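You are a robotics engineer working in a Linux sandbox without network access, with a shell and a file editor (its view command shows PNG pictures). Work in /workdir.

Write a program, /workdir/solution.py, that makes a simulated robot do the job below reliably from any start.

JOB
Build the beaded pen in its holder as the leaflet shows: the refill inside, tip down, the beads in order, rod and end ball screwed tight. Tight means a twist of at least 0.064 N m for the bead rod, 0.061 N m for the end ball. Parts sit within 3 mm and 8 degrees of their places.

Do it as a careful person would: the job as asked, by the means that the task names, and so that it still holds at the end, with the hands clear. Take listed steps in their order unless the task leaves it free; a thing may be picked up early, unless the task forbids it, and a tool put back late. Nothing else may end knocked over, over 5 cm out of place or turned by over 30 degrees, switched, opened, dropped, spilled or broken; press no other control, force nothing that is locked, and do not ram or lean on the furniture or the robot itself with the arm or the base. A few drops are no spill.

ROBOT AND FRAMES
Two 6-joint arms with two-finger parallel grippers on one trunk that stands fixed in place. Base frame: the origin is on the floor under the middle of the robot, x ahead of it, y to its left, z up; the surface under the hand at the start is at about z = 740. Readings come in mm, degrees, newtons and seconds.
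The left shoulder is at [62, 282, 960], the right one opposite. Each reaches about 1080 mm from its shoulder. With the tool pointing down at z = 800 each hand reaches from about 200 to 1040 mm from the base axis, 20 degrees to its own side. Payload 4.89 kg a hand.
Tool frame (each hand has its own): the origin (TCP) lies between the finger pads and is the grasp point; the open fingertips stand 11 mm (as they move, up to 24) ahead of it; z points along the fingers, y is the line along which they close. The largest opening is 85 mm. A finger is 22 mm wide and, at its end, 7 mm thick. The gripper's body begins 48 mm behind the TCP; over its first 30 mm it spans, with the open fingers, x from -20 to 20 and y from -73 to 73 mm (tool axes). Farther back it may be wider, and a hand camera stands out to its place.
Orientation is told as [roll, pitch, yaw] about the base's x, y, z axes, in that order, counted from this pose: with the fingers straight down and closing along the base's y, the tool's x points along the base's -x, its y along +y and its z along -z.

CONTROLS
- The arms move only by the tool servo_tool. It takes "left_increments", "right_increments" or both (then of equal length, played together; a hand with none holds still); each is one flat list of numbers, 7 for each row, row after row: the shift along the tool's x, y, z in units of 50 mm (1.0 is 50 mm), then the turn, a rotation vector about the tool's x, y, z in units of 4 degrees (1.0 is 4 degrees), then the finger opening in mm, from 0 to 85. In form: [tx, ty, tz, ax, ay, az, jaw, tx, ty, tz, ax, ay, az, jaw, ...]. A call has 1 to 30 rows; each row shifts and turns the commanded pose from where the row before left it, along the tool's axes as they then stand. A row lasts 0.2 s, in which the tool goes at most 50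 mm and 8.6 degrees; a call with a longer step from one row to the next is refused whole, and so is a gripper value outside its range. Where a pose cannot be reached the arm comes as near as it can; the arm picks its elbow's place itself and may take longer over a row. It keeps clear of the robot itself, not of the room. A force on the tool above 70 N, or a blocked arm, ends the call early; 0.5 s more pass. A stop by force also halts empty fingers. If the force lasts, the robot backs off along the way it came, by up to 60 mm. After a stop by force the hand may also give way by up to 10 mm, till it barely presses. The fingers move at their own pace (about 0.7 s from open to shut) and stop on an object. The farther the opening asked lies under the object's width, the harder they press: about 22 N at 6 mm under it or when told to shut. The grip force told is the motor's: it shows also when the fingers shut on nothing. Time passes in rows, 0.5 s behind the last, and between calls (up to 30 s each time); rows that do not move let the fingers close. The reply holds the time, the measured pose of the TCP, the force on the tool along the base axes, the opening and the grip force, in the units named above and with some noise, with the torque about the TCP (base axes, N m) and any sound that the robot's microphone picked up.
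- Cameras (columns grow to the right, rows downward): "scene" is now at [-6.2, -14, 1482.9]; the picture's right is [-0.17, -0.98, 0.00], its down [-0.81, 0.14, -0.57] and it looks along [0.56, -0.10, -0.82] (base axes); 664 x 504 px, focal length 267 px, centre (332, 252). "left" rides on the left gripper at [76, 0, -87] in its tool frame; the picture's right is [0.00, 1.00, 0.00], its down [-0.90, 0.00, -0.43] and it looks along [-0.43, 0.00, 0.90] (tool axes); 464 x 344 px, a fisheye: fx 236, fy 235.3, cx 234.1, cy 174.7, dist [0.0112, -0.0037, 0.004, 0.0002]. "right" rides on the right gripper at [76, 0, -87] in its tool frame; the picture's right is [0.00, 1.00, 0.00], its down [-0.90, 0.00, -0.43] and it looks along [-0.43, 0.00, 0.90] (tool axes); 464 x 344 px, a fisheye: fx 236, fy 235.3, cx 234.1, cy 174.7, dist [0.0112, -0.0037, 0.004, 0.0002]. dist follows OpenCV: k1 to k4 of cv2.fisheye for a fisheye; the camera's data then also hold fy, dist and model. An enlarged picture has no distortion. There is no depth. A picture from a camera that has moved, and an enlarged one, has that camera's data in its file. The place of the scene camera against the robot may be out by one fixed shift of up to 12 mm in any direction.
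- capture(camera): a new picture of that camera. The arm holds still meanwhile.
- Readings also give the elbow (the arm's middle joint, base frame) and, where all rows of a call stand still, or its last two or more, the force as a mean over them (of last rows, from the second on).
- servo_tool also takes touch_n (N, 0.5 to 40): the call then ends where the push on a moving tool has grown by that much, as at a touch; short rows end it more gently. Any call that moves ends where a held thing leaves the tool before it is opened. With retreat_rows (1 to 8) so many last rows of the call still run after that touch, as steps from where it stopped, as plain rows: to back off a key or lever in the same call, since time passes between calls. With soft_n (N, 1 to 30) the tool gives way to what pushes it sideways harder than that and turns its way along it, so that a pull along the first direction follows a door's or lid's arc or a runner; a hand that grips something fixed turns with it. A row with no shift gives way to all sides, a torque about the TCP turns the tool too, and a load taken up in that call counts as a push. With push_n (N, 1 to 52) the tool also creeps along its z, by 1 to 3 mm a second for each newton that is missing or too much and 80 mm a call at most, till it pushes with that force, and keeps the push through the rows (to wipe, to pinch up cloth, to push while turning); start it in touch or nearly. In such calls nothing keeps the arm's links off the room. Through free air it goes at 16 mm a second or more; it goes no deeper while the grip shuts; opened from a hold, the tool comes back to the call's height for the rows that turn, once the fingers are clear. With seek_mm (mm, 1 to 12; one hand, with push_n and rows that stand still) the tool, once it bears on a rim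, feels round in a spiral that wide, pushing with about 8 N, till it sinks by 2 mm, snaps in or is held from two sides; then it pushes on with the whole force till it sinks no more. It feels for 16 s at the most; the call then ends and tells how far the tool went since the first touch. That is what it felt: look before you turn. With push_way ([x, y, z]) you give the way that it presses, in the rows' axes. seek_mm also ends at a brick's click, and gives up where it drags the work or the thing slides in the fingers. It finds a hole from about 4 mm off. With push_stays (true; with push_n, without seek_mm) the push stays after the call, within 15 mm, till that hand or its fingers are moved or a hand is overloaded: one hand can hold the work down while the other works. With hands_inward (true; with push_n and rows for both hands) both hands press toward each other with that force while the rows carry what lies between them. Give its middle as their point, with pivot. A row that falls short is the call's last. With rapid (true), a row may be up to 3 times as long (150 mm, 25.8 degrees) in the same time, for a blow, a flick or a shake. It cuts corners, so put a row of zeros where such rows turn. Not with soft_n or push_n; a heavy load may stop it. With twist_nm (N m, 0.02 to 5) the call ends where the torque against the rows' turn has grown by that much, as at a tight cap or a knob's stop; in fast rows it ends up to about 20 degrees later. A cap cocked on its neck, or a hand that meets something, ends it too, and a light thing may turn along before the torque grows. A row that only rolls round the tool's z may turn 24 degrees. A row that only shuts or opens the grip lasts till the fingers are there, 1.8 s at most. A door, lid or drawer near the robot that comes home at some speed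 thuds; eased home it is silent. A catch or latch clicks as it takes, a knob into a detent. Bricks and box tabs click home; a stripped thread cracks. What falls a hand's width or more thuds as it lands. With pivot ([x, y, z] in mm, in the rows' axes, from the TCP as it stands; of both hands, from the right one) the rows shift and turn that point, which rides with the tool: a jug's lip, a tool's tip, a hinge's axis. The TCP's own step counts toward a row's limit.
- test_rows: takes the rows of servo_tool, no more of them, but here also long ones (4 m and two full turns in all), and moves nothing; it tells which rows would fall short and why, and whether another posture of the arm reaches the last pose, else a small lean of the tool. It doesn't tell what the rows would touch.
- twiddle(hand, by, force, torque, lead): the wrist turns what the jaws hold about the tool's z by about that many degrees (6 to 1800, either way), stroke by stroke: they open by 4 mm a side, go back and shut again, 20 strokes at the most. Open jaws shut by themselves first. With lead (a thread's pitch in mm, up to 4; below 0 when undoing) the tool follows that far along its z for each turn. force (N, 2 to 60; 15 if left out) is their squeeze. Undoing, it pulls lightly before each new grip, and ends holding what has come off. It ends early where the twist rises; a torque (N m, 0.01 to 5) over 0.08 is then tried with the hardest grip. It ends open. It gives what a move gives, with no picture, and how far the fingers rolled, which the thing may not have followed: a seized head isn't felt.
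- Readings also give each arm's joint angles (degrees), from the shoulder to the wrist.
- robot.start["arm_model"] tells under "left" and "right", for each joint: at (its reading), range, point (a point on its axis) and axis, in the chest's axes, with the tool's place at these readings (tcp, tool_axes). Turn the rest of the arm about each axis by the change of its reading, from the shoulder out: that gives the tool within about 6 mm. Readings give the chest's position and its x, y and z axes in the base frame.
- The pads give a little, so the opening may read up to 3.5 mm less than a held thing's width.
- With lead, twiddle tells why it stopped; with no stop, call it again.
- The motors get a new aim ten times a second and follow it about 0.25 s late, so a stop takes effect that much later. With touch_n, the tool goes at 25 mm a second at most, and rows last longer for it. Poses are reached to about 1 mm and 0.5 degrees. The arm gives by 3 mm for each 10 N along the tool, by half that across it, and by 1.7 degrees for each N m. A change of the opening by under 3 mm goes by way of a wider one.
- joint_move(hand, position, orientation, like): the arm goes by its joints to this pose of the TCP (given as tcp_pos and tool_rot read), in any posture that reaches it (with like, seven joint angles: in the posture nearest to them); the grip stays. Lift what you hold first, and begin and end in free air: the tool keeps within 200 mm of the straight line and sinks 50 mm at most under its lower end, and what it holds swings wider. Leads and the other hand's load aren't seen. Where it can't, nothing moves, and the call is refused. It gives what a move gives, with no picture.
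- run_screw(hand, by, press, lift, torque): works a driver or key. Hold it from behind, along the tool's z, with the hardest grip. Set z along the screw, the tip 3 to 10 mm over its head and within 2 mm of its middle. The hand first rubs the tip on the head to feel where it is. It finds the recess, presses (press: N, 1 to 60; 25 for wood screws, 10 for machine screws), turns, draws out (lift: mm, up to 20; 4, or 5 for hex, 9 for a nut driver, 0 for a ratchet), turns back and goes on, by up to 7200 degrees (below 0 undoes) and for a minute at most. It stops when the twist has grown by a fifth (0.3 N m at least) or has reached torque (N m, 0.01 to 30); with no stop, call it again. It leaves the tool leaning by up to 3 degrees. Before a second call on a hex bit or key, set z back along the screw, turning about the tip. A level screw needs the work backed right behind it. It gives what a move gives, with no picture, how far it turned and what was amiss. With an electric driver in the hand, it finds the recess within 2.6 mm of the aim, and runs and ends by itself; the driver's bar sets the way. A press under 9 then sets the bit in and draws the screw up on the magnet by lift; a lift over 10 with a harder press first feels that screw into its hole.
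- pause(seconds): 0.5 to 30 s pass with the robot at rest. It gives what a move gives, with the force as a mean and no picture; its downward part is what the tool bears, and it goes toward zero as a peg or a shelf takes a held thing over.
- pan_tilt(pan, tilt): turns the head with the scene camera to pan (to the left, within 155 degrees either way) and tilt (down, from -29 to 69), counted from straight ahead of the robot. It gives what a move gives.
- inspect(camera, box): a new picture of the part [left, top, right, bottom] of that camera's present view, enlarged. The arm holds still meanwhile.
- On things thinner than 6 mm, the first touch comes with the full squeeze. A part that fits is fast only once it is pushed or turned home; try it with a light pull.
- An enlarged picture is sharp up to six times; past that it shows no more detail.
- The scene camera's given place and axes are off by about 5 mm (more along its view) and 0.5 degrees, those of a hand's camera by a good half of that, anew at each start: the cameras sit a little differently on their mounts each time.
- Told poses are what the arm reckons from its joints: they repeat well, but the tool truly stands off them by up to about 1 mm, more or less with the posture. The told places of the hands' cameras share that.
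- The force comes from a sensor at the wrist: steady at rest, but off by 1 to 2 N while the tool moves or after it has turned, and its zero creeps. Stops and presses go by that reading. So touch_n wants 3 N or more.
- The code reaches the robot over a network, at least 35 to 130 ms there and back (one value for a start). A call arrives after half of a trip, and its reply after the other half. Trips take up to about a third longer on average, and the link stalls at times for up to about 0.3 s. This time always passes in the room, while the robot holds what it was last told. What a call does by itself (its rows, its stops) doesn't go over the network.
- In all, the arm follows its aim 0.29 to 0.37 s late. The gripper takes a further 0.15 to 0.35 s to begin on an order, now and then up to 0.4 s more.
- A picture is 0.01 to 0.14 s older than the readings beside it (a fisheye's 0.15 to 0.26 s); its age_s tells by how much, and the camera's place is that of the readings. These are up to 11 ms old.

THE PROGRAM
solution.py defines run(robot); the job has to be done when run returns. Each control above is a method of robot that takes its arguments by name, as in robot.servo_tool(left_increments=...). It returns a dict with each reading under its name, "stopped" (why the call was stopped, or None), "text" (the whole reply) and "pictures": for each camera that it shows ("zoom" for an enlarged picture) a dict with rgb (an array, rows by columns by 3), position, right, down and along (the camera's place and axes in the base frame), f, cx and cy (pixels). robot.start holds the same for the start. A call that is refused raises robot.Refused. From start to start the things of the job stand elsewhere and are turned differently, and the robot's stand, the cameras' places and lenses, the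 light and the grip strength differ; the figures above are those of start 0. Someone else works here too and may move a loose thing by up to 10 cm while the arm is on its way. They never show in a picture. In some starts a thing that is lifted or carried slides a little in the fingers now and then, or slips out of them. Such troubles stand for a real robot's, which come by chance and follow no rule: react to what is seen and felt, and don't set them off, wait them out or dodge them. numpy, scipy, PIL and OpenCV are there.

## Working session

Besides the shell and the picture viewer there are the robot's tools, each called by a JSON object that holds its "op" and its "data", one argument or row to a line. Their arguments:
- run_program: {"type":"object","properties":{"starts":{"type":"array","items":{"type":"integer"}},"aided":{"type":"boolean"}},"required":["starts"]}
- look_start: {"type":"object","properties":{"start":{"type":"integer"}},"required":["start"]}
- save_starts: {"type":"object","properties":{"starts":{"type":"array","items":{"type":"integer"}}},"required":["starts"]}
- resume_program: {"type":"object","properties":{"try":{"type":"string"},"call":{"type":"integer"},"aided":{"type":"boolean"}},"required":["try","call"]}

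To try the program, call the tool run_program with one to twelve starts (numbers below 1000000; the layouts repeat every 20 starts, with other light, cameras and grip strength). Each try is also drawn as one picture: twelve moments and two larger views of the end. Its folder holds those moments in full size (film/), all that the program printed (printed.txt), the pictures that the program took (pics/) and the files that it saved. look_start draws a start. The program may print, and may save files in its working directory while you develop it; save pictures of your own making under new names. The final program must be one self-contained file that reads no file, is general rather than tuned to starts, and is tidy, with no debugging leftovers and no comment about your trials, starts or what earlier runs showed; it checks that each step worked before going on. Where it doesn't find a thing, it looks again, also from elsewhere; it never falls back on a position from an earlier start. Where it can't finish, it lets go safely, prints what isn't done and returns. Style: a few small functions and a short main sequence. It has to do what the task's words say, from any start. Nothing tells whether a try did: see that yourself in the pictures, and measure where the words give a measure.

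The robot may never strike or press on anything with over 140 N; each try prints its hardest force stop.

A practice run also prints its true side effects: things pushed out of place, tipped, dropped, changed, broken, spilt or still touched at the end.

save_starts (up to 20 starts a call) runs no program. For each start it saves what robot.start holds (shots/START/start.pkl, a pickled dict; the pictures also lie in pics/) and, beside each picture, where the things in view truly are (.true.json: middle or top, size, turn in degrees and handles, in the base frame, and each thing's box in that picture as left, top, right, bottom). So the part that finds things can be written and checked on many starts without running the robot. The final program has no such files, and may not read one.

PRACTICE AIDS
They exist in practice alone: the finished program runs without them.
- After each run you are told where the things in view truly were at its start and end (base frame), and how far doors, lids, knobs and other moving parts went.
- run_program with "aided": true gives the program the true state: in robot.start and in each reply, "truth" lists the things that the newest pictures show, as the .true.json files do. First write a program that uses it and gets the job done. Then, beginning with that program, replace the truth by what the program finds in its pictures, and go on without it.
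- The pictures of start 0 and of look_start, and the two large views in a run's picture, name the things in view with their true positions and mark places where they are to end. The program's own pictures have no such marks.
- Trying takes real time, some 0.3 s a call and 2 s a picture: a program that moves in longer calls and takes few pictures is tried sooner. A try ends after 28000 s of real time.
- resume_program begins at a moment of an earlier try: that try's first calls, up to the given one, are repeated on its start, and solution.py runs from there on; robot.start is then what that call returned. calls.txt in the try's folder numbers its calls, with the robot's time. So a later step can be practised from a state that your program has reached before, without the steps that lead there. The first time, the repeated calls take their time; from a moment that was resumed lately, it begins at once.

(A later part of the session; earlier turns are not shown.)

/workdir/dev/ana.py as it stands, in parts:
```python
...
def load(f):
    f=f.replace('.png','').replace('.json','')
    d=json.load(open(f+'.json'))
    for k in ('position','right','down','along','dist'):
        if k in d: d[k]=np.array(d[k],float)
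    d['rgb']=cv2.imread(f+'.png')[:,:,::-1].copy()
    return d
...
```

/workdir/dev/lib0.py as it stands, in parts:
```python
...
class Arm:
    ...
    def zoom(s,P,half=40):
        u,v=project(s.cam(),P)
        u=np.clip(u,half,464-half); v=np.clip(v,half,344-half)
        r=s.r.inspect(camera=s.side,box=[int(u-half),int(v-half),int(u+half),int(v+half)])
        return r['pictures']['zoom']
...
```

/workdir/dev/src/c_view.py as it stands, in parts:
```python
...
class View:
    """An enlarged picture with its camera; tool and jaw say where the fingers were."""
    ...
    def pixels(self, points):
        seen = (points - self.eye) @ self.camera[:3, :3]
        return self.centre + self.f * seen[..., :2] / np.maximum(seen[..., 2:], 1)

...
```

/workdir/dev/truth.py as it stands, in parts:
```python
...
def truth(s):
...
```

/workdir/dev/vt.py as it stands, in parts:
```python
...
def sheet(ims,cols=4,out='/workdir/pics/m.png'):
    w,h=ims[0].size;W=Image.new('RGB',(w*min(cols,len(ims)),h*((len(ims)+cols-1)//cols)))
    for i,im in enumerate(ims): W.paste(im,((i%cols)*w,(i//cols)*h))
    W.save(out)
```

```bash
cd /workdir && cat dev/debug.py dev/build.sh dev/log.sh dev/vt.py dev/ana.py dev/truth.py dev/ed.py dev/mont.py
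```

```text
# ==== DEV ONLY
import time as _time, pickle as _pickle, os as _os, sys as _sys
from PIL import Image as _I, ImageDraw as _D
np.set_printoptions(precision=2, suppress=True, linewidth=200)
_S = dict(n=0, part='', calls=0, bench=None)
def _ov(view, shape, frame, floor, text, guess):
    im = _I.fromarray((255 * (view.rgb / 255) ** .75).astype(np.uint8)); D = _D.Draw(im)
    for fr, c in ((guess, (0, 90, 255)), (frame, (0, 255, 0))):
        for u, v in view.pixels(outline(view, shape, fr, floor)[0]): D.rectangle([u, v, u + (c[1] > 200), v + (c[1] > 200)], fill=c)
    D.text((3, 3), text, fill=(255, 0, 255)); return im
_locate = locate
def locate(views, shape, guess, reach, axes=np.eye(4), floor=-np.inf):
    f, m = _locate(views, shape, guess, reach, axes, floor)
    fr = _sys._getframe(1); who = fr.f_code.co_name
    while who.startswith('<'): fr = fr.f_back; who = fr.f_code.co_name
    _S['n'] += 1; mid = UP * shape.middle
    d = (apply(f, mid) - apply(guess, mid)) @ axes[:3, :3]; t = turn_of(f @ inv(guess)) @ axes[:3, :3]
    print(f"    fit{_S['n']} {who} m={m:.2f} at", apply(f, mid), 'tilt %.1f' % angle(f[:3, 2], UP), 'd', d, t.round(1))
    if who != 'calibrate' or m < .6:
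        for i, v in enumerate(views): _ov(v, shape, f, floor, f"{_S['n']} {_S['part']} {who} {m:.2f}", guess).save(f"fit{_S['n']:03d}{'ab'[i%2]}_{who}.jpg", quality=88)
    return f, m
_bore = bore
def bore(*a, **k):
    r = _bore(*a, **k); print('    bore', r[0][:3, 2], round(r[1], 2)); return r
_read = Hand.read
def _r(self, reply):
    s = _read(self, reply)
    ex = [l for l in reply['text'].split('\n') if l.startswith(('heard', 'fingers', 'strokes'))]
    if s or ex: print('    !', _S['calls'], 'TOUCH' if s and 'changed by as much' in s else s, ex, self.tool[:3, 3], 'F', reply[self.side + '_force'], 'w', self.width)
    return s
Hand.read = _r
_reach = Hand.reach
def _rc(self, *g, **k):
    try: return _reach(self, *g, **k)
    except Trouble as t:
        print('    REACH', t, 'goal', g[-1][:3, 3] if g else None, 'yaw %.0f' % yaw_of(g[-1]) if g else None, 'tool', self.tool[:3, 3], 'yaw %.0f' % yaw_of(self.tool), _S['last'].get('right_joint angles')); raise
Hand.reach = _rc
_shows = Bench.shows
def _sh(self, views, point, part):
    r = _shows(self, views, point, part); o = []
    for view in views:
        spread = RNG.uniform(-1, 1, (1, 200, 2)) @ view.camera[:3, :2].T * min(part.radius * 0.65, 5)
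        o.append((np.median(tints(view.sample(view.rgb, point + spread)[0]), 0) - self.map.wood)[:2])
    print('    tint', part.name, r, *o); return r
Bench.shows = _sh
_Sinit = Survey.__init__
_COL = np.array([(230,200,150),(190,160,110),(90,110,140),(0,0,0),(255,255,255),(200,200,200),(100,40,10),(255,120,0),(180,160,0),(255,255,0),(0,255,0),(0,200,200),(0,0,255),(255,0,150),(150,0,255)], np.uint8)
def _si(self, views, around):
    _Sinit(self, views, around); _S['n'] += 1
    _I.fromarray(_COL[self.labels].transpose(1, 0, 2)[::-1, ::-1]).save(f"fit{_S['n']:03d}_survey.png"); print('    survey', _S['n'], 'wood', self.wood)
Survey.__init__ = _si
def _trace(name, after=None):
    f = globals()[name]
    def g(bench, *a, **k):
        _S['bench'] = bench
        if a and isinstance(a[0], Part): _S['part'] = a[0].name
        print(f"[{_S['calls']}] {name} {_S['part']}")
        if name in ('add', 'insert', 'screw', 'check', 'pick'):
            st = {k: v for k, v in vars(bench).items() if k not in ('robot', 'hand', 'map', 'built')}
            if hasattr(bench.map, 'labels'): bench.map.labels = bench.map.labels.astype(np.uint8)
            if name == 'add': _pickle.dump((st, len(bench.built), bench.hand.fix, bench.hand.mount, {k: v for k, v in bench.hand.lens.items()}, vars(bench.map)), __import__('gzip').open(f"state{_S['calls']:03d}.pkl.gz", 'wb'))
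        try: r = f(bench, *a, **k)
        except Trouble as t: print(f"  TROUBLE in {name}: {t}"); raise
        if after: after(bench, r)
        return r
    globals()[name] = g
def _held(b, h):
    p = [s for s in STEPS if s.name == _S['part']][0]
    print('    tool', b.hand.tool[:3, 3], 'yaw %.0f' % yaw_of(b.hand.tool), 'tilt %.0f' % angle(-b.hand.tool[:3, 2], UP), 'w', b.hand.width, 'held', apply(h, UP * p.hold), h[:3, 2], 'foot', apply(inv(b.pen) @ b.hand.tool @ h, (0, 0, 0)))
_trace('calibrate', lambda b, r: print('    holder', b.holder[:3, 3], heading(b.holder[:3, 0]).round(1), 'fix', b.hand.fix[:3, 3], turn_of(b.hand.fix), 'facing', b.facing))
_trace('survey'); _trace('add'); _trace('pick', _held); _trace('insert', _held); _trace('tighten', lambda b, r: print('    tight', r)); _trace('put_back'); _trace('catch_thread')
_trace('on_pen', lambda b, r: print('    RISE', _S['part'], r and round(r, 2), 'lean %.1f' % angle(b.pen[:3, 2], UP), 'z0 %.2f' % (b.pen[2, 3] - b.table)))
class _Robot:
    def __init__(s, r): s._r = r; s.start = r.start; s.Refused = r.Refused
    def __getattr__(s, n):
        f = getattr(s._r, n)
        def g(**k):
            _S['calls'] += 1; r = f(**k); _S['last'] = r; _S['t'] = r.get('time_s', _S.get('t')); return r
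        return g
_run = run
def run(robot):
    t0 = _time.time(); _run(_Robot(robot)); print('.' * 3000 if 0 else '', end=''); print('END built', len(_S['bench'].built), 'calls', _S['calls'], 'time', _S['t'], 'real %.0f' % (_time.time() - t0), 'cpu %.0f' % _time.process_time())
#!/bin/bash
cd /workdir
if [ "$1" = final ]; then cat dev/src/*.py > solution.py; else cat dev/src/*.py dev/debug.py $1 > solution.py; fi
python -c "import ast;ast.parse(open('solution.py').read())" && python -c "import solution" && wc -l solution.py
#!/bin/bash
# short digest of runs: dev/log.sh 016
for d in /workdir/runs/$1_start*; do echo "== $(basename $d)"; grep -E "TROUBLE|REACH|Not done|END|Trace|Error|False|put_back|survey [a-z]|RISE.*None|    ! " $d/printed.txt | grep -v "TOUCH" | cut -c1-${2:-170}; done
import sys,glob,json,time
sys.path.insert(0,'/workdir')
exec(''.join(open(f).read() for f in sorted(glob.glob('/workdir/dev/src/*.py'))))
from dev.ana import load
from PIL import Image,ImageDraw
def overlay(view,shape,frame,floor=-np.inf,text='',guess=None,size=464):
    im=Image.fromarray((255*(view.rgb/255)**.75).astype(np.uint8));D=ImageDraw.Draw(im)
    for fr,c in ((guess,(0,90,255)),(frame,(0,255,0))):
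        if fr is None: continue
        for u,v in view.pixels(outline(view,shape,fr,floor)[0]): D.rectangle([u,v,u+(c[1]>200),v+(c[1]>200)],fill=c)
    D.text((3,3),text,fill=(255,0,255)); return im.resize((size,size*im.size[1]//im.size[0]))
def sheet(ims,cols=4,out='/workdir/pics/m.png'):
    w,h=ims[0].size;W=Image.new('RGB',(w*min(cols,len(ims)),h*((len(ims)+cols-1)//cols)))
    for i,im in enumerate(ims): W.paste(im,((i%cols)*w,(i//cols)*h))
    W.save(out)
import json,numpy as np,cv2,glob,sys
sys.path.insert(0,'/workdir/dev')
def load(f):
    f=f.replace('.png','').replace('.json','')
    d=json.load(open(f+'.json'))
    for k in ('position','right','down','along','dist'):
        if k in d: d[k]=np.array(d[k],float)
    d['rgb']=cv2.imread(f+'.png')[:,:,::-1].copy()
    return d
def ray(p,u,v):
    d=p['along']+p['right']*(u-p['cx'])/p['f']+p['down']*(v-p['cy'])/p['f']
    return d/np.linalg.norm(d)
def onz(p,u,v,z):
    d=ray(p,u,v); return p['position']+d*(z-p['position'][2])/d[2]
def tri(obs):
    A=np.zeros((3,3));b=np.zeros(3)
    for p,u,v in obs:
        d=ray(p,u,v);M=np.eye(3)-np.outer(d,d);A+=M;b+=M@p['position']
    return np.linalg.solve(A,b)
import json,numpy as np
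EXTRA={2:[('yellow bead',[813,-66,747])],10:[('bead board',[647,-26,749]),('pen parts rack',[431,72,758])],13:[('beaded pen leaflet',[771,-252,873]),('pen parts rack',[466,-79,758])]}
YAW={(10,'bead board'):-45,(10,'pen parts rack'):-22,(13,'beaded pen leaflet'):-81,(13,'pen parts rack'):-61}
def truth(s):
    s%=20;T={}
    for c in ['scene','left','right']:
        for t in json.load(open(f'/workdir/shots/{s}/pics/000_{c}.true.json'))['things']: T[(t['name'],tuple(t['centre']))]=t
    L=list(T.values())+[dict(name=n,centre=c,yaw=YAW.get((s,n),0)) for n,c in EXTRA.get(s,[])]
    b=[t for t in L if t['name']=='bead board'][0];a=np.radians(b['yaw']);R=np.array([[np.cos(a),-np.sin(a)],[np.sin(a),np.cos(a)]])
    for n,o,z in [('gold spacer',(-47,-49.5),757),('gold spacer',(47,0),757),('end ball',(0,-49.5),760)]:
        c=np.r_[b['centre'][:2]+R@o,z]
        if not any(t['name']==n and np.linalg.norm(c-t['centre'])<8 for t in L): L.append(dict(name=n,centre=list(c.round())))
    return L
def sub(f,*pairs):
    p='/workdir/dev/src/'+f if '/' not in f else '/workdir/'+f;s=open(p).read()
    for a,b in zip(pairs[::2],pairs[1::2]):
        assert s.count(a)==1,(f,a,s.count(a));s=s.replace(a,b)
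    open(p,'w').write(s)
def between(f,a,b,new):
    p='/workdir/dev/src/'+f;s=open(p).read();i=s.index(a);j=s.index(b,i+1) if b else len(s)
    open(p,'w').write(s[:i]+new+s[j:])
import sys,glob
from PIL import Image, ImageDraw
def mont(fs,out='/workdir/pics/m.png',cols=4,size=464):
    n=len(fs); rows=(n+cols-1)//cols
    W=Image.new('RGB',(min(cols,n)*size,rows*size))
    for i,f in enumerate(fs):
        im=Image.open(f).convert('RGB'); s=size/max(im.size); im=im.resize((int(im.size[0]*s),int(im.size[1]*s)),Image.LANCZOS)
        ImageDraw.Draw(im).text((3,3),'/'.join(f.split('/')[-3::2]),fill=(255,0,255))
        W.paste(im,((i%cols)*size,(i//cols)*size))
    W.save(out)
if __name__=='__main__':
    mont(sys.argv[3:],cols=int(sys.argv[1]),size=int(sys.argv[2]))
```

```bash
cd /workdir && ls runs/016_start10 | head -100 | tr '\n' ' '; echo; sed -n '/add pink/,$p' runs/016_start10/printed.txt | cut -c1-220 | head -60; echo ======; sed -n '/add pink/,$p' runs/016_start17/printed.txt | cut -c1-220 | head -70
```

```text
calls.txt film film.png fit001_survey.png fit013a_calibrate.jpg fit015a_calibrate.jpg fit018_survey.png fit019a_examine.jpg fit019b_examine.jpg fit020a_pick.jpg fit021a_measure_held.jpg fit022a_measure_held.jpg fit023a_on_pen.jpg fit023b_on_pen.jpg fit024a_measure_pen.jpg fit024b_measure_pen.jpg fit025a_measure_pen.jpg fit025b_measure_pen.jpg fit026a_examine.jpg fit026b_examine.jpg fit027a_pick.jpg fit028a_measure_held.jpg fit029a_measure_pen.jpg fit030a_measure_pen.jpg fit031a_on_pen.jpg fit031b_on_pen.jpg fit032a_measure_pen.jpg fit032b_measure_pen.jpg fit033a_measure_pen.jpg fit033b_measure_pen.jpg fit034a_examine.jpg fit034b_examine.jpg fit035a_pick.jpg fit036a_measure_held.jpg fit037a_measure_pen.jpg fit038a_measure_pen.jpg fit039a_on_pen.jpg fit039b_on_pen.jpg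 fit040a_measure_pen.jpg fit040b_measure_pen.jpg fit041a_measure_pen.jpg fit041b_measure_pen.jpg fit042a_on_pen.jpg fit042b_on_pen.jpg fit043a_measure_pen.jpg fit043b_measure_pen.jpg fit044a_measure_pen.jpg fit044b_measure_pen.jpg fit045a_examine.jpg fit045b_examine.jpg fit046a_examine.jpg fit046b_examine.jpg fit047a_on_pen.jpg fit047b_on_pen.jpg fit048a_examine.jpg fit048b_examine.jpg fit049a_examine.jpg fit049b_examine.jpg pics printed.txt solution.py state027.pkl.gz state053.pkl.gz state075.pkl.gz state110.pkl.gz 
[110] add pink bead
    fit45 examine m=0.85 at [736.55  36.26 747.77] tilt 0.0 d [-2.1  -1.46  0.34] [0. 0. 0.]
    tint pink bead True [0.35 0.52] [0.34 0.45]
    bore [ 0.92 -0.27  0.29] 0.43
    fit46 examine m=0.85 at [736.55  36.24 747.78] tilt 73.6 d [-0.   -0.02  0.  ] [ 0.1  0.3 -0.7]
[115] pick pink bead
  TROUBLE in pick: there is no room for the hand
[115] put_back pink bead
[117] on_pen pink bead
    fit47 on_pen m=0.24 at [564.2  113.32 848.22] tilt 0.5 d [ 0.09  0.93 -5.35] [-0.5  0.2  0. ]
    RISE pink bead None lean 0.3 z0 -0.26
    fit48 examine m=0.85 at [736.43  36.31 747.68] tilt 0.0 d [-2.22 -1.41  0.24] [0. 0. 0.]
    tint pink bead True [0.35 0.52] [0.33 0.45]
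    bore [0.04 0.99 0.09] 0.43
    fit49 examine m=0.75 at [736.42  36.31 747.66] tilt 84.0 d [-0.01 -0.   -0.02] [ 0.7  0.4 -0.8]
[127] pick pink bead
Not done: pink bead, first spacer, dotted bead, second spacer, yellow bead, end ball - row 1 steps farther than a row can; nothing moved
END built 3 calls 131 time 298.2 real 684 cpu 21
======
[112] add pink bead
    fit45 examine m=0.81 at [855.62 -36.45 746.48] tilt 0.0 d [-0.49 -0.89 -0.12] [0. 0. 0.]
    tint pink bead True [0.36 0.47] [0.37 0.43]
    bore [0.93 0.32 0.17] 0.32
    fit46 examine m=0.68 at [855.64 -36.42 746.47] tilt 81.0 d [ 0.02  0.02 -0.01] [-0.8  0.7  0.3]
[116] pick pink bead
  TROUBLE in pick: there is no room for the hand
[116] put_back pink bead
[118] on_pen pink bead
    REACH the arm did not reach its goal goal [900.5  -84.22 945.56] yaw 133 tool [898.8  -84.62 922.73] yaw 133 [13.2, 74.9, 0.0, 1.3, 76.6, 89.9, -119.7]
  TROUBLE in on_pen: the arm did not reach its goal
  TROUBLE in add: the arm did not reach its goal
Not done: pink bead, first spacer, dotted bead, second spacer, yellow bead, end ball - the arm did not reach its goal
END built 3 calls 120 time 272.5 real 639 cpu 20
```

```bash
cd /workdir && cat runs/016_start0/printed.txt | cut -c1-200 | grep -v "fit.*calibrate" | sed -n '1,260p'
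```

```text
    survey 1 wood [ 0.16 -0.44  5.1 ]
[6] calibrate 
    holder [600.27   6.13 739.85] 14.9 fix [-0.29  2.19  0.52] [ 0.18  0.26 -0.46] facing 41.99999999999999
[22] survey 
    survey 18 wood [ 0.11 -0.4   5.19]
[27] add barrel
    fit19 examine m=0.86 at [404.72 129.94 797.24] tilt 0.6 d [-2.75  2.64  0.39] [ 0.6 -0.1  6.3]
    tint barrel True [-0.54  0.2 ] [-0.45  0.12]
[32] pick barrel
    fit20 pick m=0.84 at [404.77 129.5  806.24] tilt 0.6 d [ 0.06 -0.34  0.  ] [ 0.  0. -0.]
    tool [404.13 129.   867.93] yaw 36 tilt 0 w 13.2 held [-0.67  0.   17.09] [ 0.01 -0.01 -1.  ] foot [-157.11  170.     50.99]
[37] insert barrel
    fit21 measure_held m=0.80 at [600.71   6.46 869.54] tilt 1.0 d [ 0.03 -0.52  0.17] [ 0.1  1.  -0.5]
    ! 42 TOUCH [] [599.19   6.5  852.7 ] F [-1.1, 0.5, 0.4] w 13.2
    fit22 measure_held m=0.77 at [600.4    6.03 870.86] tilt 0.6 d [ 0.05  0.09 -0.1 ] [-0.   0.8 -0.1]
    ! 46 TOUCH [] [599.04   5.99 825.21] F [-0.1, -0.1, 0.8] w 13.2
    tool [599.04   5.99 825.21] yaw 44 tilt 2 w 13.2 held [-0.59 -0.43 17.16] [-0.03 -0.01 -1.  ] foot [-0.13  0.31  8.22]
[48] on_pen barrel
    fit23 on_pen m=0.90 at [599.79   6.46 808.55] tilt 1.1 d [-0.49  0.33 -0.3 ] [ 0.9 -0.6 -0. ]
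    tint barrel True [-0.48  0.18] [-0.43  0.15]
    fit24 measure_pen m=0.85 at [599.65   6.27 826.92] tilt 0.0 d [-0.62  0.15  0.66] [ 0.  0. -0.]
    fit25 measure_pen m=0.87 at [599.58   6.31 826.96] tilt 0.6 d [-0.07  0.03  0.04] [-0. -0. -0.]
    RISE barrel 0.71 lean 0.7 z0 0.71
[54] add refill
    fit26 examine m=0.86 at [432.81  93.23 819.79] tilt 1.8 d [ 0.72 -1.05 -0.06] [ 0.5  1.8 -0. ]
    tint refill True [-0.25  0.79] [-0.19  0.62]
[59] pick refill
    fit27 pick m=0.92 at [432.81  93.01 811.8 ] tilt 1.8 d [ 0.24 -0.29  0.  ] [-0.  0. -0.]
    tool [433.09  93.03 873.2 ] yaw 43 tilt 0 w 5.6 held [ 0.22  0.   16.7 ] [-0.02 -0.03 -1.  ] foot [-140.94  127.89   52.3 ]
[64] insert refill
    fit28 measure_held m=0.70 at [600.06   7.04 909.97] tilt 1.3 d [-0.76 -0.78  0.57] [0.7 0.9 0.1]
    fit29 measure_pen m=0.79 at [599.66   6.17 826.96] tilt 0.7 d [ 0.08 -0.13  0.  ] [-0. -0.  0.]
    fit30 measure_pen m=0.80 at [599.67   6.15 826.96] tilt 0.6 d [ 0.01 -0.02  0.  ] [ 0. -0. -0.]
    tool [598.3    6.   852.28] yaw 42 tilt 3 w 5.6 held [-0.54 -0.78 17.27] [-0.04 -0.01 -1.  ] foot [ 0.34 -0.56 28.51]
[71] on_pen refill
    fit31 on_pen m=0.94 at [599.07   4.79 826.91] tilt 0.9 d [-0.58 -1.36 -1.65] [ 0.9  0.4 -0. ]
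    tint refill True [-0.26  0.81] [-0.14  0.61]
    fit32 measure_pen m=0.80 at [599.68   5.65 826.6 ] tilt 0.6 d [ 0.01 -0.5  -0.36] [-0.  0. -0.]
    fit33 measure_pen m=0.81 at [599.69   5.58 826.6 ] tilt 0.8 d [ 0.01 -0.07 -0.  ] [ 0. -0.  0.]
    RISE refill -0.63 lean 0.8 z0 0.35
[75] add bead rod
    fit34 examine m=0.69 at [458.04  54.79 763.53] tilt 0.3 d [-0.3   0.3  -0.32] [ 0.3 -0.1 -0. ]
    tint bead rod True [ 0.18 -0.68] [ 0.2  -0.74]
[80] pick bead rod
    fit35 pick m=0.75 at [458.11  54.25 805.53] tilt 0.3 d [ 0.17 -0.35  0.  ] [-0. -0. -0.]
    tool [457.7   53.79 867.13] yaw 43 tilt 0 w 2.6 held [-0.02  0.   16.4 ] [ 0.   -0.01 -1.  ] foot [-125.06   82.85   51.54]
[85] insert bead rod
    fit36 measure_held m=0.60 at [598.94   4.57 915.48] tilt 0.8 d [ 0.1  -0.46  0.21] [ 0.1  0.6 -0.2]
    fit37 measure_pen m=0.79 at [599.4    5.85 826.6 ] tilt 0.8 d [-0.29  0.27  0.  ] [-0. -0. -0.]
    fit38 measure_pen m=0.78 at [599.34   5.91 826.6 ] tilt 0.9 d [-0.06  0.06  0.  ] [-0.  0.  0.]
    ! 90 TOUCH [] [597.5    5.31 899.38] F [0.0, -0.1, 1.1] w 2.6
    tool [597.5    5.31 899.38] yaw 82 tilt 2 w 2.6 held [ 0.09 -0.46 16.61] [-0.01 -0.   -1.  ] foot [ 0.17 -0.32 82.6 ]
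[90] catch_thread bead rod
    ! 91 TOUCH [] [598.5    6.01 899.08] F [-4.1, -7.2, 4.6] w 2.6
[93] on_pen bead rod
    fit39 on_pen m=0.79 at [598.79   6.18 882.99] tilt 0.9 d [0.34 0.49 1.6 ] [ 0.1  0.1 -0. ]
    tint bead rod True [ 0.18 -0.68] [ 0.18 -0.71]
    fit40 measure_pen m=0.71 at [598.36   6.05 910.7 ] tilt 1.0 d [0.35 0.46 2.62] [-0.  0.  0.]
    fit41 measure_pen m=0.71 at [598.4    6.08 910.66] tilt 0.8 d [ 0.04  0.03 -0.04] [-0.  0.  0.]
    RISE bead rod 2.6 lean 0.8 z0 2.93
[98] tighten bead rod
    ! 102 the twist at the wrist rose to the torque asked for ['fingers rolled: 898.0', 'strokes: 7'] [599.9    5.23 865.17] F [-5.9, -8.8, 6.1] w 22.4
    tight True
[104] on_pen bead rod
    fit42 on_pen m=0.77 at [599.9    6.65 880.51] tilt 0.3 d [ 1.15  0.56 -3.46] [ 0.1  0.6 -0. ]
    tint bead rod True [ 0.17 -0.63] [ 0.21 -0.62]
    fit43 measure_pen m=0.68 at [599.74   6.59 908.22] tilt 0.8 d [ 1.35  0.51 -2.45] [ 0.  0. -0.]
    fit44 measure_pen m=0.67 at [599.82   6.64 908.16] tilt 0.3 d [ 0.07  0.05 -0.06] [-0. -0. -0.]
    RISE bead rod -2.47 lean 0.3 z0 0.41
[109] add pink bead
    fit45 examine m=0.89 at [566.73 -32.69 746.75] tilt 0.0 d [-0.57 -1.33 -0.45] [0. 0. 0.]
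    tint pink bead True [0.35 0.49] [0.35 0.39]
    bore [ 0.01 -0.03  1.  ] 1.1
    fit46 examine m=0.91 at [566.73 -32.68 746.67] tilt 1.2 d [ 0.    0.02 -0.08] [-0.5 -0.4  0.2]
[114] pick pink bead
    fit47 pick m=0.90 at [566.99 -32.69 746.67] tilt 1.2 d [ 0.25 -0.02  0.  ] [-0. -0.  0.]
    tool [563.85 -35.97 792.52] yaw 46 tilt 12 w 15.8 held [ 0.06 -0.   21.71] [-0.2  -0.02 -0.98] foot [-42.28 -28.85  23.62]
[119] insert pink bead
    fit48 measure_held m=0.90 at [599.86   6.73 933.15] tilt 2.4 d [-0.3  -0.54 -0.47] [ 1.5 -1.4 -0.1]
    fit49 measure_pen m=0.65 at [600.05   6.44 908.16] tilt 0.3 d [ 0.24 -0.2   0.  ] [ 0. -0. -0.]
    fit50 measure_pen m=0.65 at [600.07   6.42 908.16] tilt 0.2 d [ 0.01 -0.01  0.  ] [-0. -0.  0.]
    tool [597.06   4.45 878.32] yaw 42 tilt 10 w 15.8 held [-0.24 -0.54 21.24] [-0.17  0.01 -0.98] foot [  0.12   0.29 109.81]
[126] on_pen pink bead
    fit51 on_pen m=0.92 at [600.29   6.65 853.02] tilt 0.9 d [ 0.15  0.34 -0.99] [-0.3 -0.7  0. ]
    tint pink bead True [0.34 0.49] [0.39 0.48]
    fit52 measure_pen m=0.70 at [599.91   6.48 908.04] tilt 0.2 d [-0.16  0.05 -0.12] [-0.  0. -0.]
    fit53 measure_pen m=0.70 at [599.9    6.48 908.05] tilt 0.2 d [-0.01  0.    0.  ] [ 0.  0. -0.]
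    RISE pink bead 0.02 lean 0.2 z0 0.30
[131] add first spacer
    fit54 examine m=0.42 at [ 599.03 -210.08  759.03] tilt 1.4 d [-1.51  1.03  2.18] [ 1.1 -0.8  0. ]
    fit55 examine m=0.91 at [ 556.86 -190.09  756.62] tilt 0.5 d [-1.32 -0.56 -0.24] [ 0.2  0.4 -0. ]
    tint first spacer True [ 0.14 -0.58] [ 0.14 -0.56]
[141] pick first spacer
    fit56 pick m=0.88 at [ 557.21 -190.02  756.62] tilt 0.5 d [0.35 0.07 0.  ] [ 0.  0. -0.]
    tool [ 556.5  -189.52  798.6 ] yaw 44 tilt 0 w 12.9 held [ 0.06  0.   16.78] [-0.01 -0.01 -1.  ] foot [ -92.55 -177.83   38.29]
[146] insert first spacer
    fit57 measure_held m=0.87 at [600.39   6.01 928.36] tilt 0.8 d [ 0.85 -0.54 -1.06] [ 0.2  0.5 -0.5]
    fit58 measure_pen m=0.72 at [600.23   6.14 908.05] tilt 0.2 d [ 0.33 -0.33  0.  ] [ 0. -0.  0.]
    fit59 measure_pen m=0.74 at [600.25   6.11 908.05] tilt 0.0 d [ 0.02 -0.04  0.  ] [ 0.  0. -0.]
    tool [600.34   7.22 883.58] yaw 42 tilt 1 w 12.9 held [ 0.91 -0.54 15.72] [-0.02 -0.   -1.  ] foot [ -0.04   0.17 124.7 ]
[153] on_pen first spacer
    fit60 on_pen m=0.92 at [599.91   6.81 863.3 ] tilt 0.1 d [-0.35  0.69 -1.04] [-0.1  0.   0. ]
    tint first spacer True [ 0.16 -0.62] [ 0.12 -0.51]
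    fit61 measure_pen m=0.71 at [599.72   6.14 908.2 ] tilt 0.0 d [-0.53  0.03  0.15] [ 0. -0.  0.]
    fit62 measure_pen m=0.70 at [599.67   6.13 908.23] tilt 0.2 d [-0.04 -0.01  0.03] [ 0. -0. -0.]
    RISE first spacer -0.04 lean 0.2 z0 0.48
[158] add dotted bead
    fit63 examine m=0.90 at [578.98 130.67 750.75] tilt 0.5 d [ 0.26 -2.54 -0.11] [ 0.4 -0.4  0. ]
    tint dotted bead True [-0.1   0.31] [-0.1   0.31]
[162] pick dotted bead
    fit64 pick m=0.93 at [579.15 130.55 747.85] tilt 0.5 d [ 0.15 -0.14  0.  ] [ 0.  0. -0.]
    tool [579.   130.55 792.03] yaw 44 tilt 0 w 18.5 held [ 0.21  0.   19.39] [ 0.01 -0.   -1.  ] foot [ 11.32 125.64  24.31]
[167] insert dotted bead
    fit65 measure_held m=0.75 at [600.26   5.65 933.03] tilt 0.5 d [ 0.06 -0.58 -0.08] [0.3 0.2 0.7]
    fit66 measure_pen m=0.72 at [599.84   6.08 908.23] tilt 0.2 d [ 0.17 -0.05  0.  ] [ 0. -0. -0.]
    fit67 measure_pen m=0.73 at [599.85   6.07 908.23] tilt 0.2 d [ 0.01 -0.01  0.  ] [ 0. -0.  0.]
    tool [600.15   6.68 897.54] yaw 42 tilt 0 w 18.5 held [ 0.27 -0.58 19.31] [ 0.  0. -1.] foot [  0.44  -0.1  129.79]
[174] on_pen dotted bead
    fit68 on_pen m=0.88 at [599.98   6.43 873.63] tilt 0.3 d [ 0.03  0.35 -1.9 ] [ 0.1 -0.1 -0. ]
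    tint dotted bead True [-0.11  0.31] [-0.08  0.2 ]
    fit69 measure_pen m=0.67 at [599.75   6.16 907.85] tilt 0.2 d [-0.1   0.08 -0.38] [-0. -0.  0.]
    fit70 measure_pen m=0.67 at [599.74   6.16 907.84] tilt 0.2 d [-0.01  0.01 -0.01] [-0.  0. -0.]
    RISE dotted bead -0.9 lean 0.2 z0 0.09
[180] add second spacer
    fit71 examine m=0.42 at [ 599.03 -209.84  758.52] tilt 2.1 d [-1.52  1.27  1.67] [ 1.9 -0.9 -0. ]
    fit72 examine m=0.20 at [571.83  32.51 746.66] tilt 2.3 d [ -2.02  -0.16 -10.19] [ 0.5  2.2 -0. ]
[190] survey second spacer
    survey 73 wood [ 0.12 -0.41  5.25]
    fit74 examine m=0.90 at [ 663.44 -185.4   756.94] tilt 0.3 d [-0.33 -2.53  0.09] [0.3 0.  0. ]
    tint second spacer True [ 0.1  -0.52] [ 0.14 -0.6 ]
[199] pick second spacer
    fit75 pick m=0.88 at [ 663.35 -185.54  756.94] tilt 0.3 d [-0.1  -0.14  0.  ] [-0. -0.  0.]
    tool [ 663.12 -185.48  799.03] yaw 39 tilt 0 w 13.2 held [-0.14 -0.   16.59] [ 0.01 -0.   -1.  ] foot [  11.62 -201.26   39.2 ]
[204] insert second spacer
    fit76 measure_held m=0.84 at [598.92   6.08 928.06] tilt 0.6 d [ 0.08 -0.39 -0.91] [-0.8  0.4 -0.1]
    fit77 measure_pen m=0.71 at [600.09   5.93 907.84] tilt 0.2 d [ 0.35 -0.23  0.  ] [ 0.  0. -0.]
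    fit78 measure_pen m=0.74 at [600.1    5.91 907.84] tilt 0.1 d [ 0.01 -0.03  0.  ] [ 0. -0.  0.]
    tool [600.51   6.44 906.04] yaw 42 tilt 1 w 13.2 held [-0.06 -0.39 15.69] [-0.   -0.02 -1.  ] foot [  0.88  -0.01 147.42]
[211] on_pen second spacer
    fit79 on_pen m=0.86 at [599.27   7.98 885.22] tilt 0.7 d [-0.86  2.04 -0.82] [-0.6 -0.3  0. ]
    tint second spacer True [ 0.16 -0.68] [-0.03  0.03]
    fit80 measure_pen m=0.57 at [598.65   8.61 908.  ] tilt 0.1 d [-1.45  2.7   0.16] [-0.  0. -0.]
    fit81 measure_pen m=0.63 at [598.61   8.65 908.11] tilt 1.2 d [-0.04  0.05  0.11] [-0. -0.  0.]
    RISE second spacer 0.18 lean 1.3 z0 0.40
[216] add yellow bead
    fit82 examine m=0.94 at [742.53 -16.96 746.58] tilt 0.0 d [ 1.68 -3.12 -0.63] [0. 0. 0.]
    tint yellow bead True [ 0.03 -1.21] [ 0.08 -1.14]
    bore [ 0.01 -0.02  1.  ] 1.13
    fit83 examine m=0.94 at [742.54 -16.97 746.58] tilt 0.8 d [ 0.01 -0.01  0.01] [-0.5 -0.5  0.2]
[221] pick yellow bead
    fit84 pick m=0.93 at [742.74 -16.9  746.58] tilt 0.8 d [0.19 0.07 0.  ] [ 0.  0. -0.]
    tool [742.34 -17.42 791.27] yaw 43 tilt 0 w 16.5 held [-0.22 -0.   20.18] [ 0.01 -0.01 -1.  ] foot [131.48 -58.95  21.35]
[226] insert yellow bead
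    fit85 measure_held m=0.86 at [598.42   8.89 933.09] tilt 2.3 d [ 0.39 -0.34 -1.14] [ 1.1 -0.5  0.1]
    fit86 measure_pen m=0.68 at [598.92   8.74 908.11] tilt 1.3 d [0.31 0.09 0.  ] [0. 0. 0.]
    fit87 measure_pen m=0.67 at [598.93   8.75 908.11] tilt 1.2 d [0.01 0.01 0.  ] [ 0. -0. -0.]
    tool [599.21   9.7  918.01] yaw 42 tilt 1 w 16.5 held [ 0.17 -0.34 19.05] [ 0.01  0.01 -1.  ] foot [  0.31   0.21 151.42]
[233] on_pen yellow bead
    fit88 on_pen m=0.88 at [599.45   9.06 894.51] tilt 1.1 d [ 0.41  0.53 -2.16] [ 0.4 -0.3  0. ]
    tint yellow bead True [ 0.02 -1.21] [ 0.09 -1.12]
    fit89 measure_pen m=0.36 at [597.3    7.32 904.67] tilt 1.2 d [-1.63 -1.42 -3.44] [0. 0. 0.]
    fit90 measure_pen m=0.36 at [597.3    7.32 904.68] tilt 1.4 d [ 0.   -0.    0.01] [ 0. -0.  0.]
    RISE yellow bead -1.15 lean 1.4 z0 -3.03
[238] add end ball
    fit91 examine m=0.23 at [ 599.45 -101.8   751.99] tilt 0.0 d [-1.37 -3.84 -7.26] [0. 0. 0.]
    fit92 examine m=0.28 at [567.44  40.87 766.62] tilt 0.0 d [-4.2   7.1   7.36] [0. 0. 0.]
[247] survey end ball
    survey 93 wood [ 0.13 -0.42  4.92]
    fit94 examine m=0.27 at [ 685.   -138.22  749.14] tilt 0.0 d [ -1.04   0.12 -10.11] [0. 0. 0.]
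    fit95 examine m=0.28 at [ 684.64 -140.75  752.05] tilt 0.0 d [-2.82 -2.37  5.7 ] [0. 0. 0.]
    fit96 examine m=0.24 at [ 662.78 -187.53  752.12] tilt 0.0 d [-1.44 -3.73 -7.13] [0. 0. 0.]
    fit97 examine m=0.24 at [ 662.92 -182.96  748.31] tilt 0.0 d [-2.09  2.18  1.96] [0. 0. 0.]
[271] survey end ball
    survey 98 wood [ 0.12 -0.41  5.28]
    fit99 examine m=0.26 at [600.96 -98.22 750.35] tilt 0.0 d [-0.09  1.28 -8.9 ] [0. 0. 0.]
    fit100 examine m=0.24 at [601.05 -99.76 752.41] tilt 0.0 d [-1.55  1.46  6.06] [0. 0. 0.]
    fit101 examine m=0.80 at [ 599.32 -210.24  758.89] tilt 0.0 d [-1.58  2.05 -0.36] [0. 0. 0.]
    tint end ball True [-0.11  0.27] [-0.1   0.27]
[292] pick end ball
    fit102 pick m=0.53 at [ 600.03 -209.97  758.89] tilt 0.0 d [0.71 0.27 0.  ] [0. 0. 0.]
    tool [ 600.45 -209.97  800.67] yaw 40 tilt 0 w 12.9 held [-0.65  0.   16.67] [ 0. -0. -1.] foot [ -54.63 -208.81   39.85]
[297] insert end ball
    fit103 measure_held m=0.91 at [597.13   7.59 926.86] tilt 1.4 d [ 0.24 -0.59  0.85] [-0.1 -0.3 -0. ]
    fit104 measure_pen m=0.36 at [598.85   8.2  904.68] tilt 1.4 d [1.55 0.88 0.  ] [-0.  0.  0.]
    fit105 measure_pen m=0.34 at [598.85   8.23 904.68] tilt 1.1 d [0.01 0.03 0.  ] [ 0.  0. -0.]
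    ! 302 TOUCH [] [598.81   8.5  926.37] F [0.2, 0.2, 1.4] w 12.9
    tool [598.81   8.5  926.37] yaw 82 tilt 2 w 12.9 held [-0.41 -0.59 17.53] [ 0.01 -0.   -1.  ] foot [  1.    -0.1  166.67]
[302] catch_thread end ball
    ! 303 TOUCH [] [598.81   8.4  926.17] F [-3.7, -7.1, 4.5] w 12.9
[305] on_pen end ball
    fit106 on_pen m=0.93 at [599.24   8.04 909.57] tilt 1.2 d [ 0.4  -0.21  3.49] [-0.1 -0.  -0. ]
    tint end ball True [-0.11  0.27] [-0.1   0.26]
    fit107 measure_pen m=0.00 at [598.85   8.23 904.68] tilt 1.1 d [0. 0. 0.] [0. 0. 0.]
    fit108 measure_pen m=0.00 at [598.85   8.23 904.68] tilt 1.1 d [0. 0. 0.] [0. 0. 0.]
    RISE end ball 4.49 lean 1.1 z0 -3.04
[310] tighten end ball
    ! 313 None ['fingers rolled: 1130.0', 'strokes: 7'] [598.61   7.49 924.23] F [-6.6, -10.6, 7.4] w 19.5
    ! 314 the twist at the wrist rose to the torque asked for ['fingers rolled: 289.0', 'strokes: 4'] [599.21   6.49 924.23] F [-5.5, -8.1, 5.5] w 19.1
    tight True
[316] on_pen end ball
    fit109 on_pen m=0.94 at [600.14   6.02 906.83] tilt 1.0 d [ 1.3  -2.23  0.75] [0. 0. 0.]
    tint end ball True [-0.12  0.27] [-0.1   0.26]
    fit110 measure_pen m=0.00 at [598.85   8.23 904.68] tilt 1.1 d [0. 0. 0.] [0. 0. 0.]
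    fit111 measure_pen m=0.00 at [598.85   8.23 904.68] tilt 1.1 d [0. 0. 0.] [0. 0. 0.]
    RISE end ball 1.7 lean 1.1 z0 -3.04
END built 9 calls 323 time 728.4 real 1530 cpu 45
```

```bash
cd /workdir && python dev/mont.py 4 464 runs/016_start10/fit046[ab]* runs/016_start10/fit049[ab]* runs/016_start17/fit046[ab]* runs/016_start0/fit046[ab]* && head -c 1500 runs/016_start10/calls.txt; ls runs/016_start10/pics | tail -30; tail -5 runs/016_start10/calls.txt | cut -c1-600
```

```text
1 3.0 s servo_tool
2 4.6 s servo_tool
3 4.7 s inspect
4 4.9 s inspect
5 5.1 s inspect
6 5.3 s inspect
7 10.1 s servo_tool
8 10.3 s inspect
9 12.3 s servo_tool
10 12.5 s inspect
11 15.3 s servo_tool
12 15.5 s inspect
13 17.5 s servo_tool
14 17.7 s inspect
15 21.0 s servo_tool
16 21.1 s inspect
17 23.2 s servo_tool
18 23.4 s inspect
19 26.7 s servo_tool
20 26.9 s inspect
21 28.8 s servo_tool
22 28.9 s inspect
23 31.4 s servo_tool
24 34.4 s servo_tool
25 34.6 s inspect
26 34.7 s inspect
27 34.9 s inspect
28 39.5 s servo_tool
29 39.7 s inspect
30 43.6 s servo_tool
31 43.7 s inspect
32 47.9 s servo_tool
33 48.1 s inspect
34 50.9 s servo_tool
35 52.9 s servo_tool
36 54.5 s servo_tool
37 55.8 s servo_tool
38 58.0 s servo_tool
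39 58.2 s inspect
40 59.7 s servo_tool
41 61.7 s servo_tool
42 63.5 s servo_tool
43 63.7 s inspect
44 65.3 s servo_tool
45 68.4 s servo_tool
46 70.2 s servo_tool
47 71.7 s servo_tool
48 72.8 s servo_tool
49 74.6 s servo_tool
50 74.8 s inspect
51 75.9 s servo_tool
52 79.8 s servo_tool
53 79.9 s inspect
54 82.9 s servo_tool
55 86.3 s servo_tool
56 86.5 s inspect
57 90.4 s servo_tool
58 90.5 s inspect
59 94.9 s servo_tool
60 95.0 s inspect
61 97.6 s servo_tool
62 99.5 s servo_tool
63 101.1 s servo_tool
64 102.4 s servo_tool
65 104.6 s servo_tool
66 104.8 s inspect
67 106.7 s servo_tool
68 110.2 s servo_tool
69 112.0 s servo_tool
70 113.5 s servo_tool
71 115.4 s servo_tool
72 115.5 s inspect
73 116.6 s servo_tool
74 120.5 s servo_tool
75 120.6 s inspect
76 123.1 s 094_zoom.json
094_zoom.png
098_zoom.json
098_zoom.png
100_zoom.json
100_zoom.png
103_zoom.json
103_zoom.png
110_zoom.json
110_zoom.png
119_zoom.json
119_zoom.png
123_zoom.json
123_zoom.png
134_zoom.json
134_zoom.png
136_zoom.json
136_zoom.png
140_zoom.json
140_zoom.png
142_zoom.json
142_zoom.png
148_zoom.json
148_zoom.png
151_zoom.json
151_zoom.png
153_zoom.json
153_zoom.png
155_zoom.json
155_zoom.png
126 290.6 s servo_tool
127 290.7 s inspect
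128 292.8 s servo_tool
129 297.0 s servo_tool
130 298.2 s servo_tool
```

View /workdir/pics/m.png

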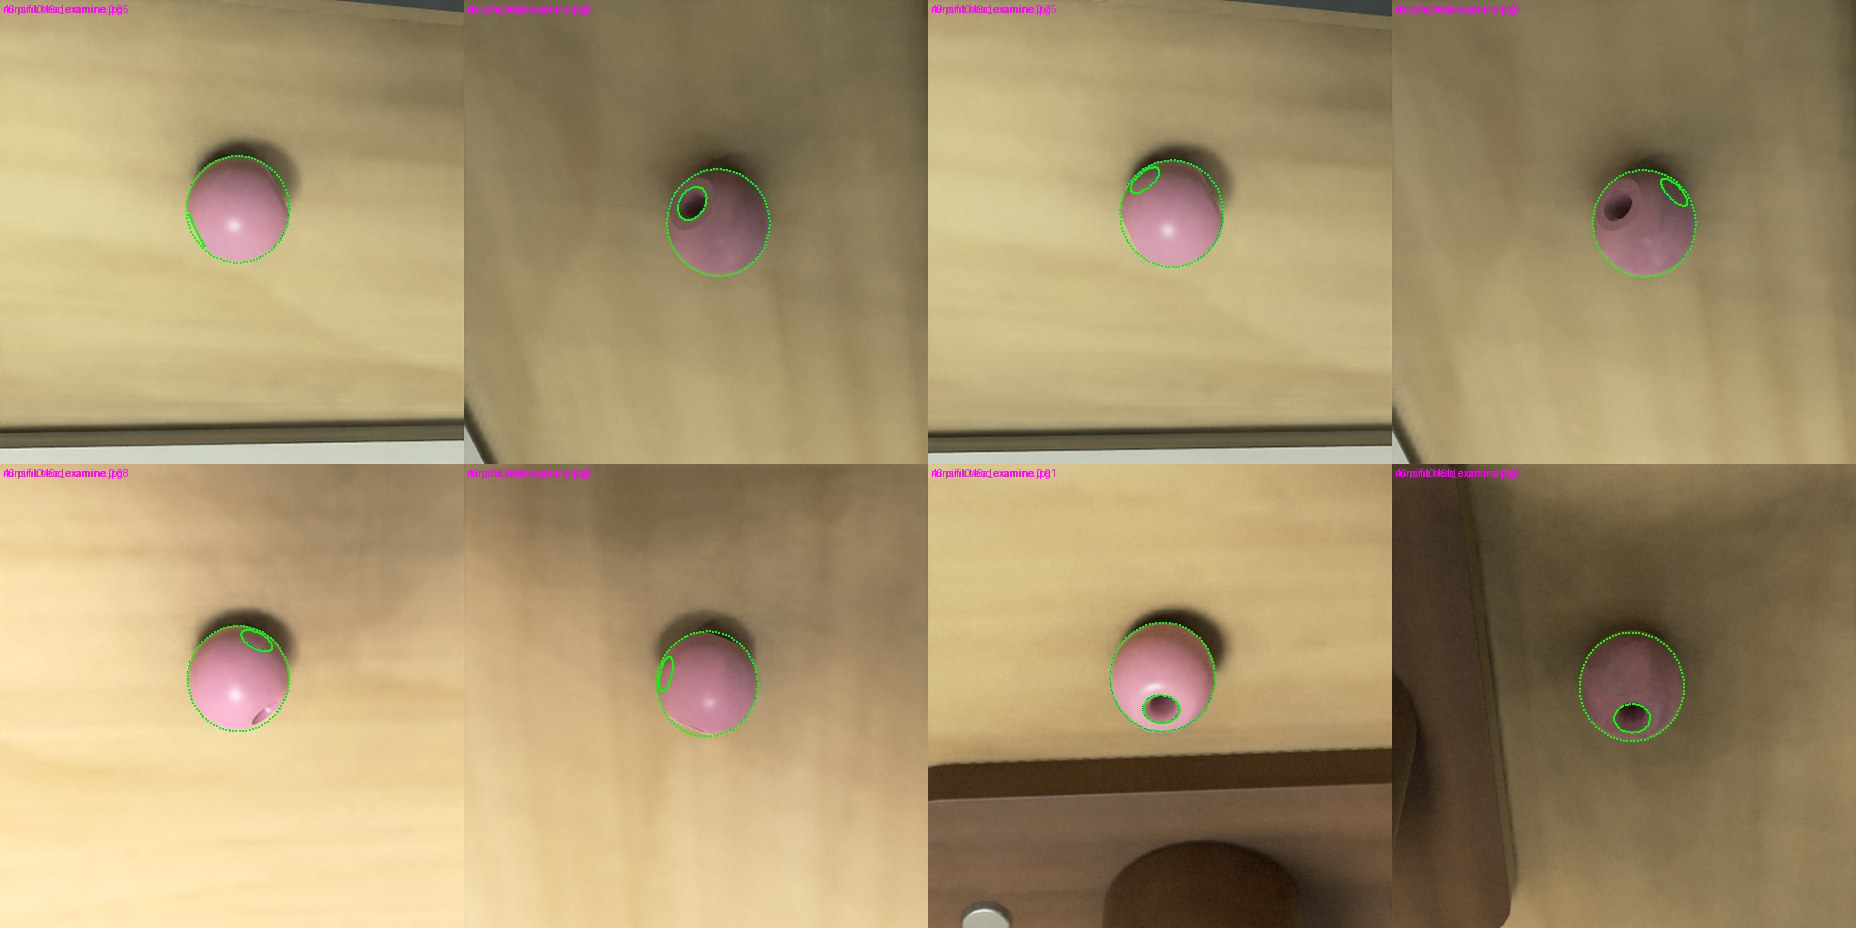

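```bash
cd /workdir && cat > dev/t8.py <<'E'
from dev.vt import *
from dev.truth import truth
ims=[]
for s in (0,10,17):
    fs=sorted(glob.glob(f'runs/016_start{s}/pics/*zoom.json'))
    ball=[t for t in truth(s) if t['name']=='bead board'][0]['centre']
    for f in fs[12:15]+fs[:4]:
        v=View(load(f)); u,w=v.pixels(np.array(ball,float))
        if 60<u<v.rgb.shape[1]-60 and 60<w<v.rgb.shape[0]-60:
            r=v.f*85/norm(v.eye-ball)
            ims.append(Image.fromarray(v.rgb.astype(np.uint8)).crop((u-r,w-r,u+r,w+r)).resize((400,400),Image.LANCZOS)); print(s,f,r)
for f in ['fit089a_measure_pen','fit089b_measure_pen','fit104a_measure_pen','fit106a_on_pen']:
    ims.append(Image.open(f'runs/016_start0/{f}.jpg').resize((400,400)))
sheet(ims,4)
E
python -m dev.t8
```

```text
0 runs/016_start0/pics/030_zoom.json 35.600920130506374
0 runs/016_start0/pics/032_zoom.json 74.40152789743357
10 runs/016_start10/pics/033_zoom.json 75.040844109528
17 runs/016_start17/pics/005_zoom.json 85.77466442496811
```

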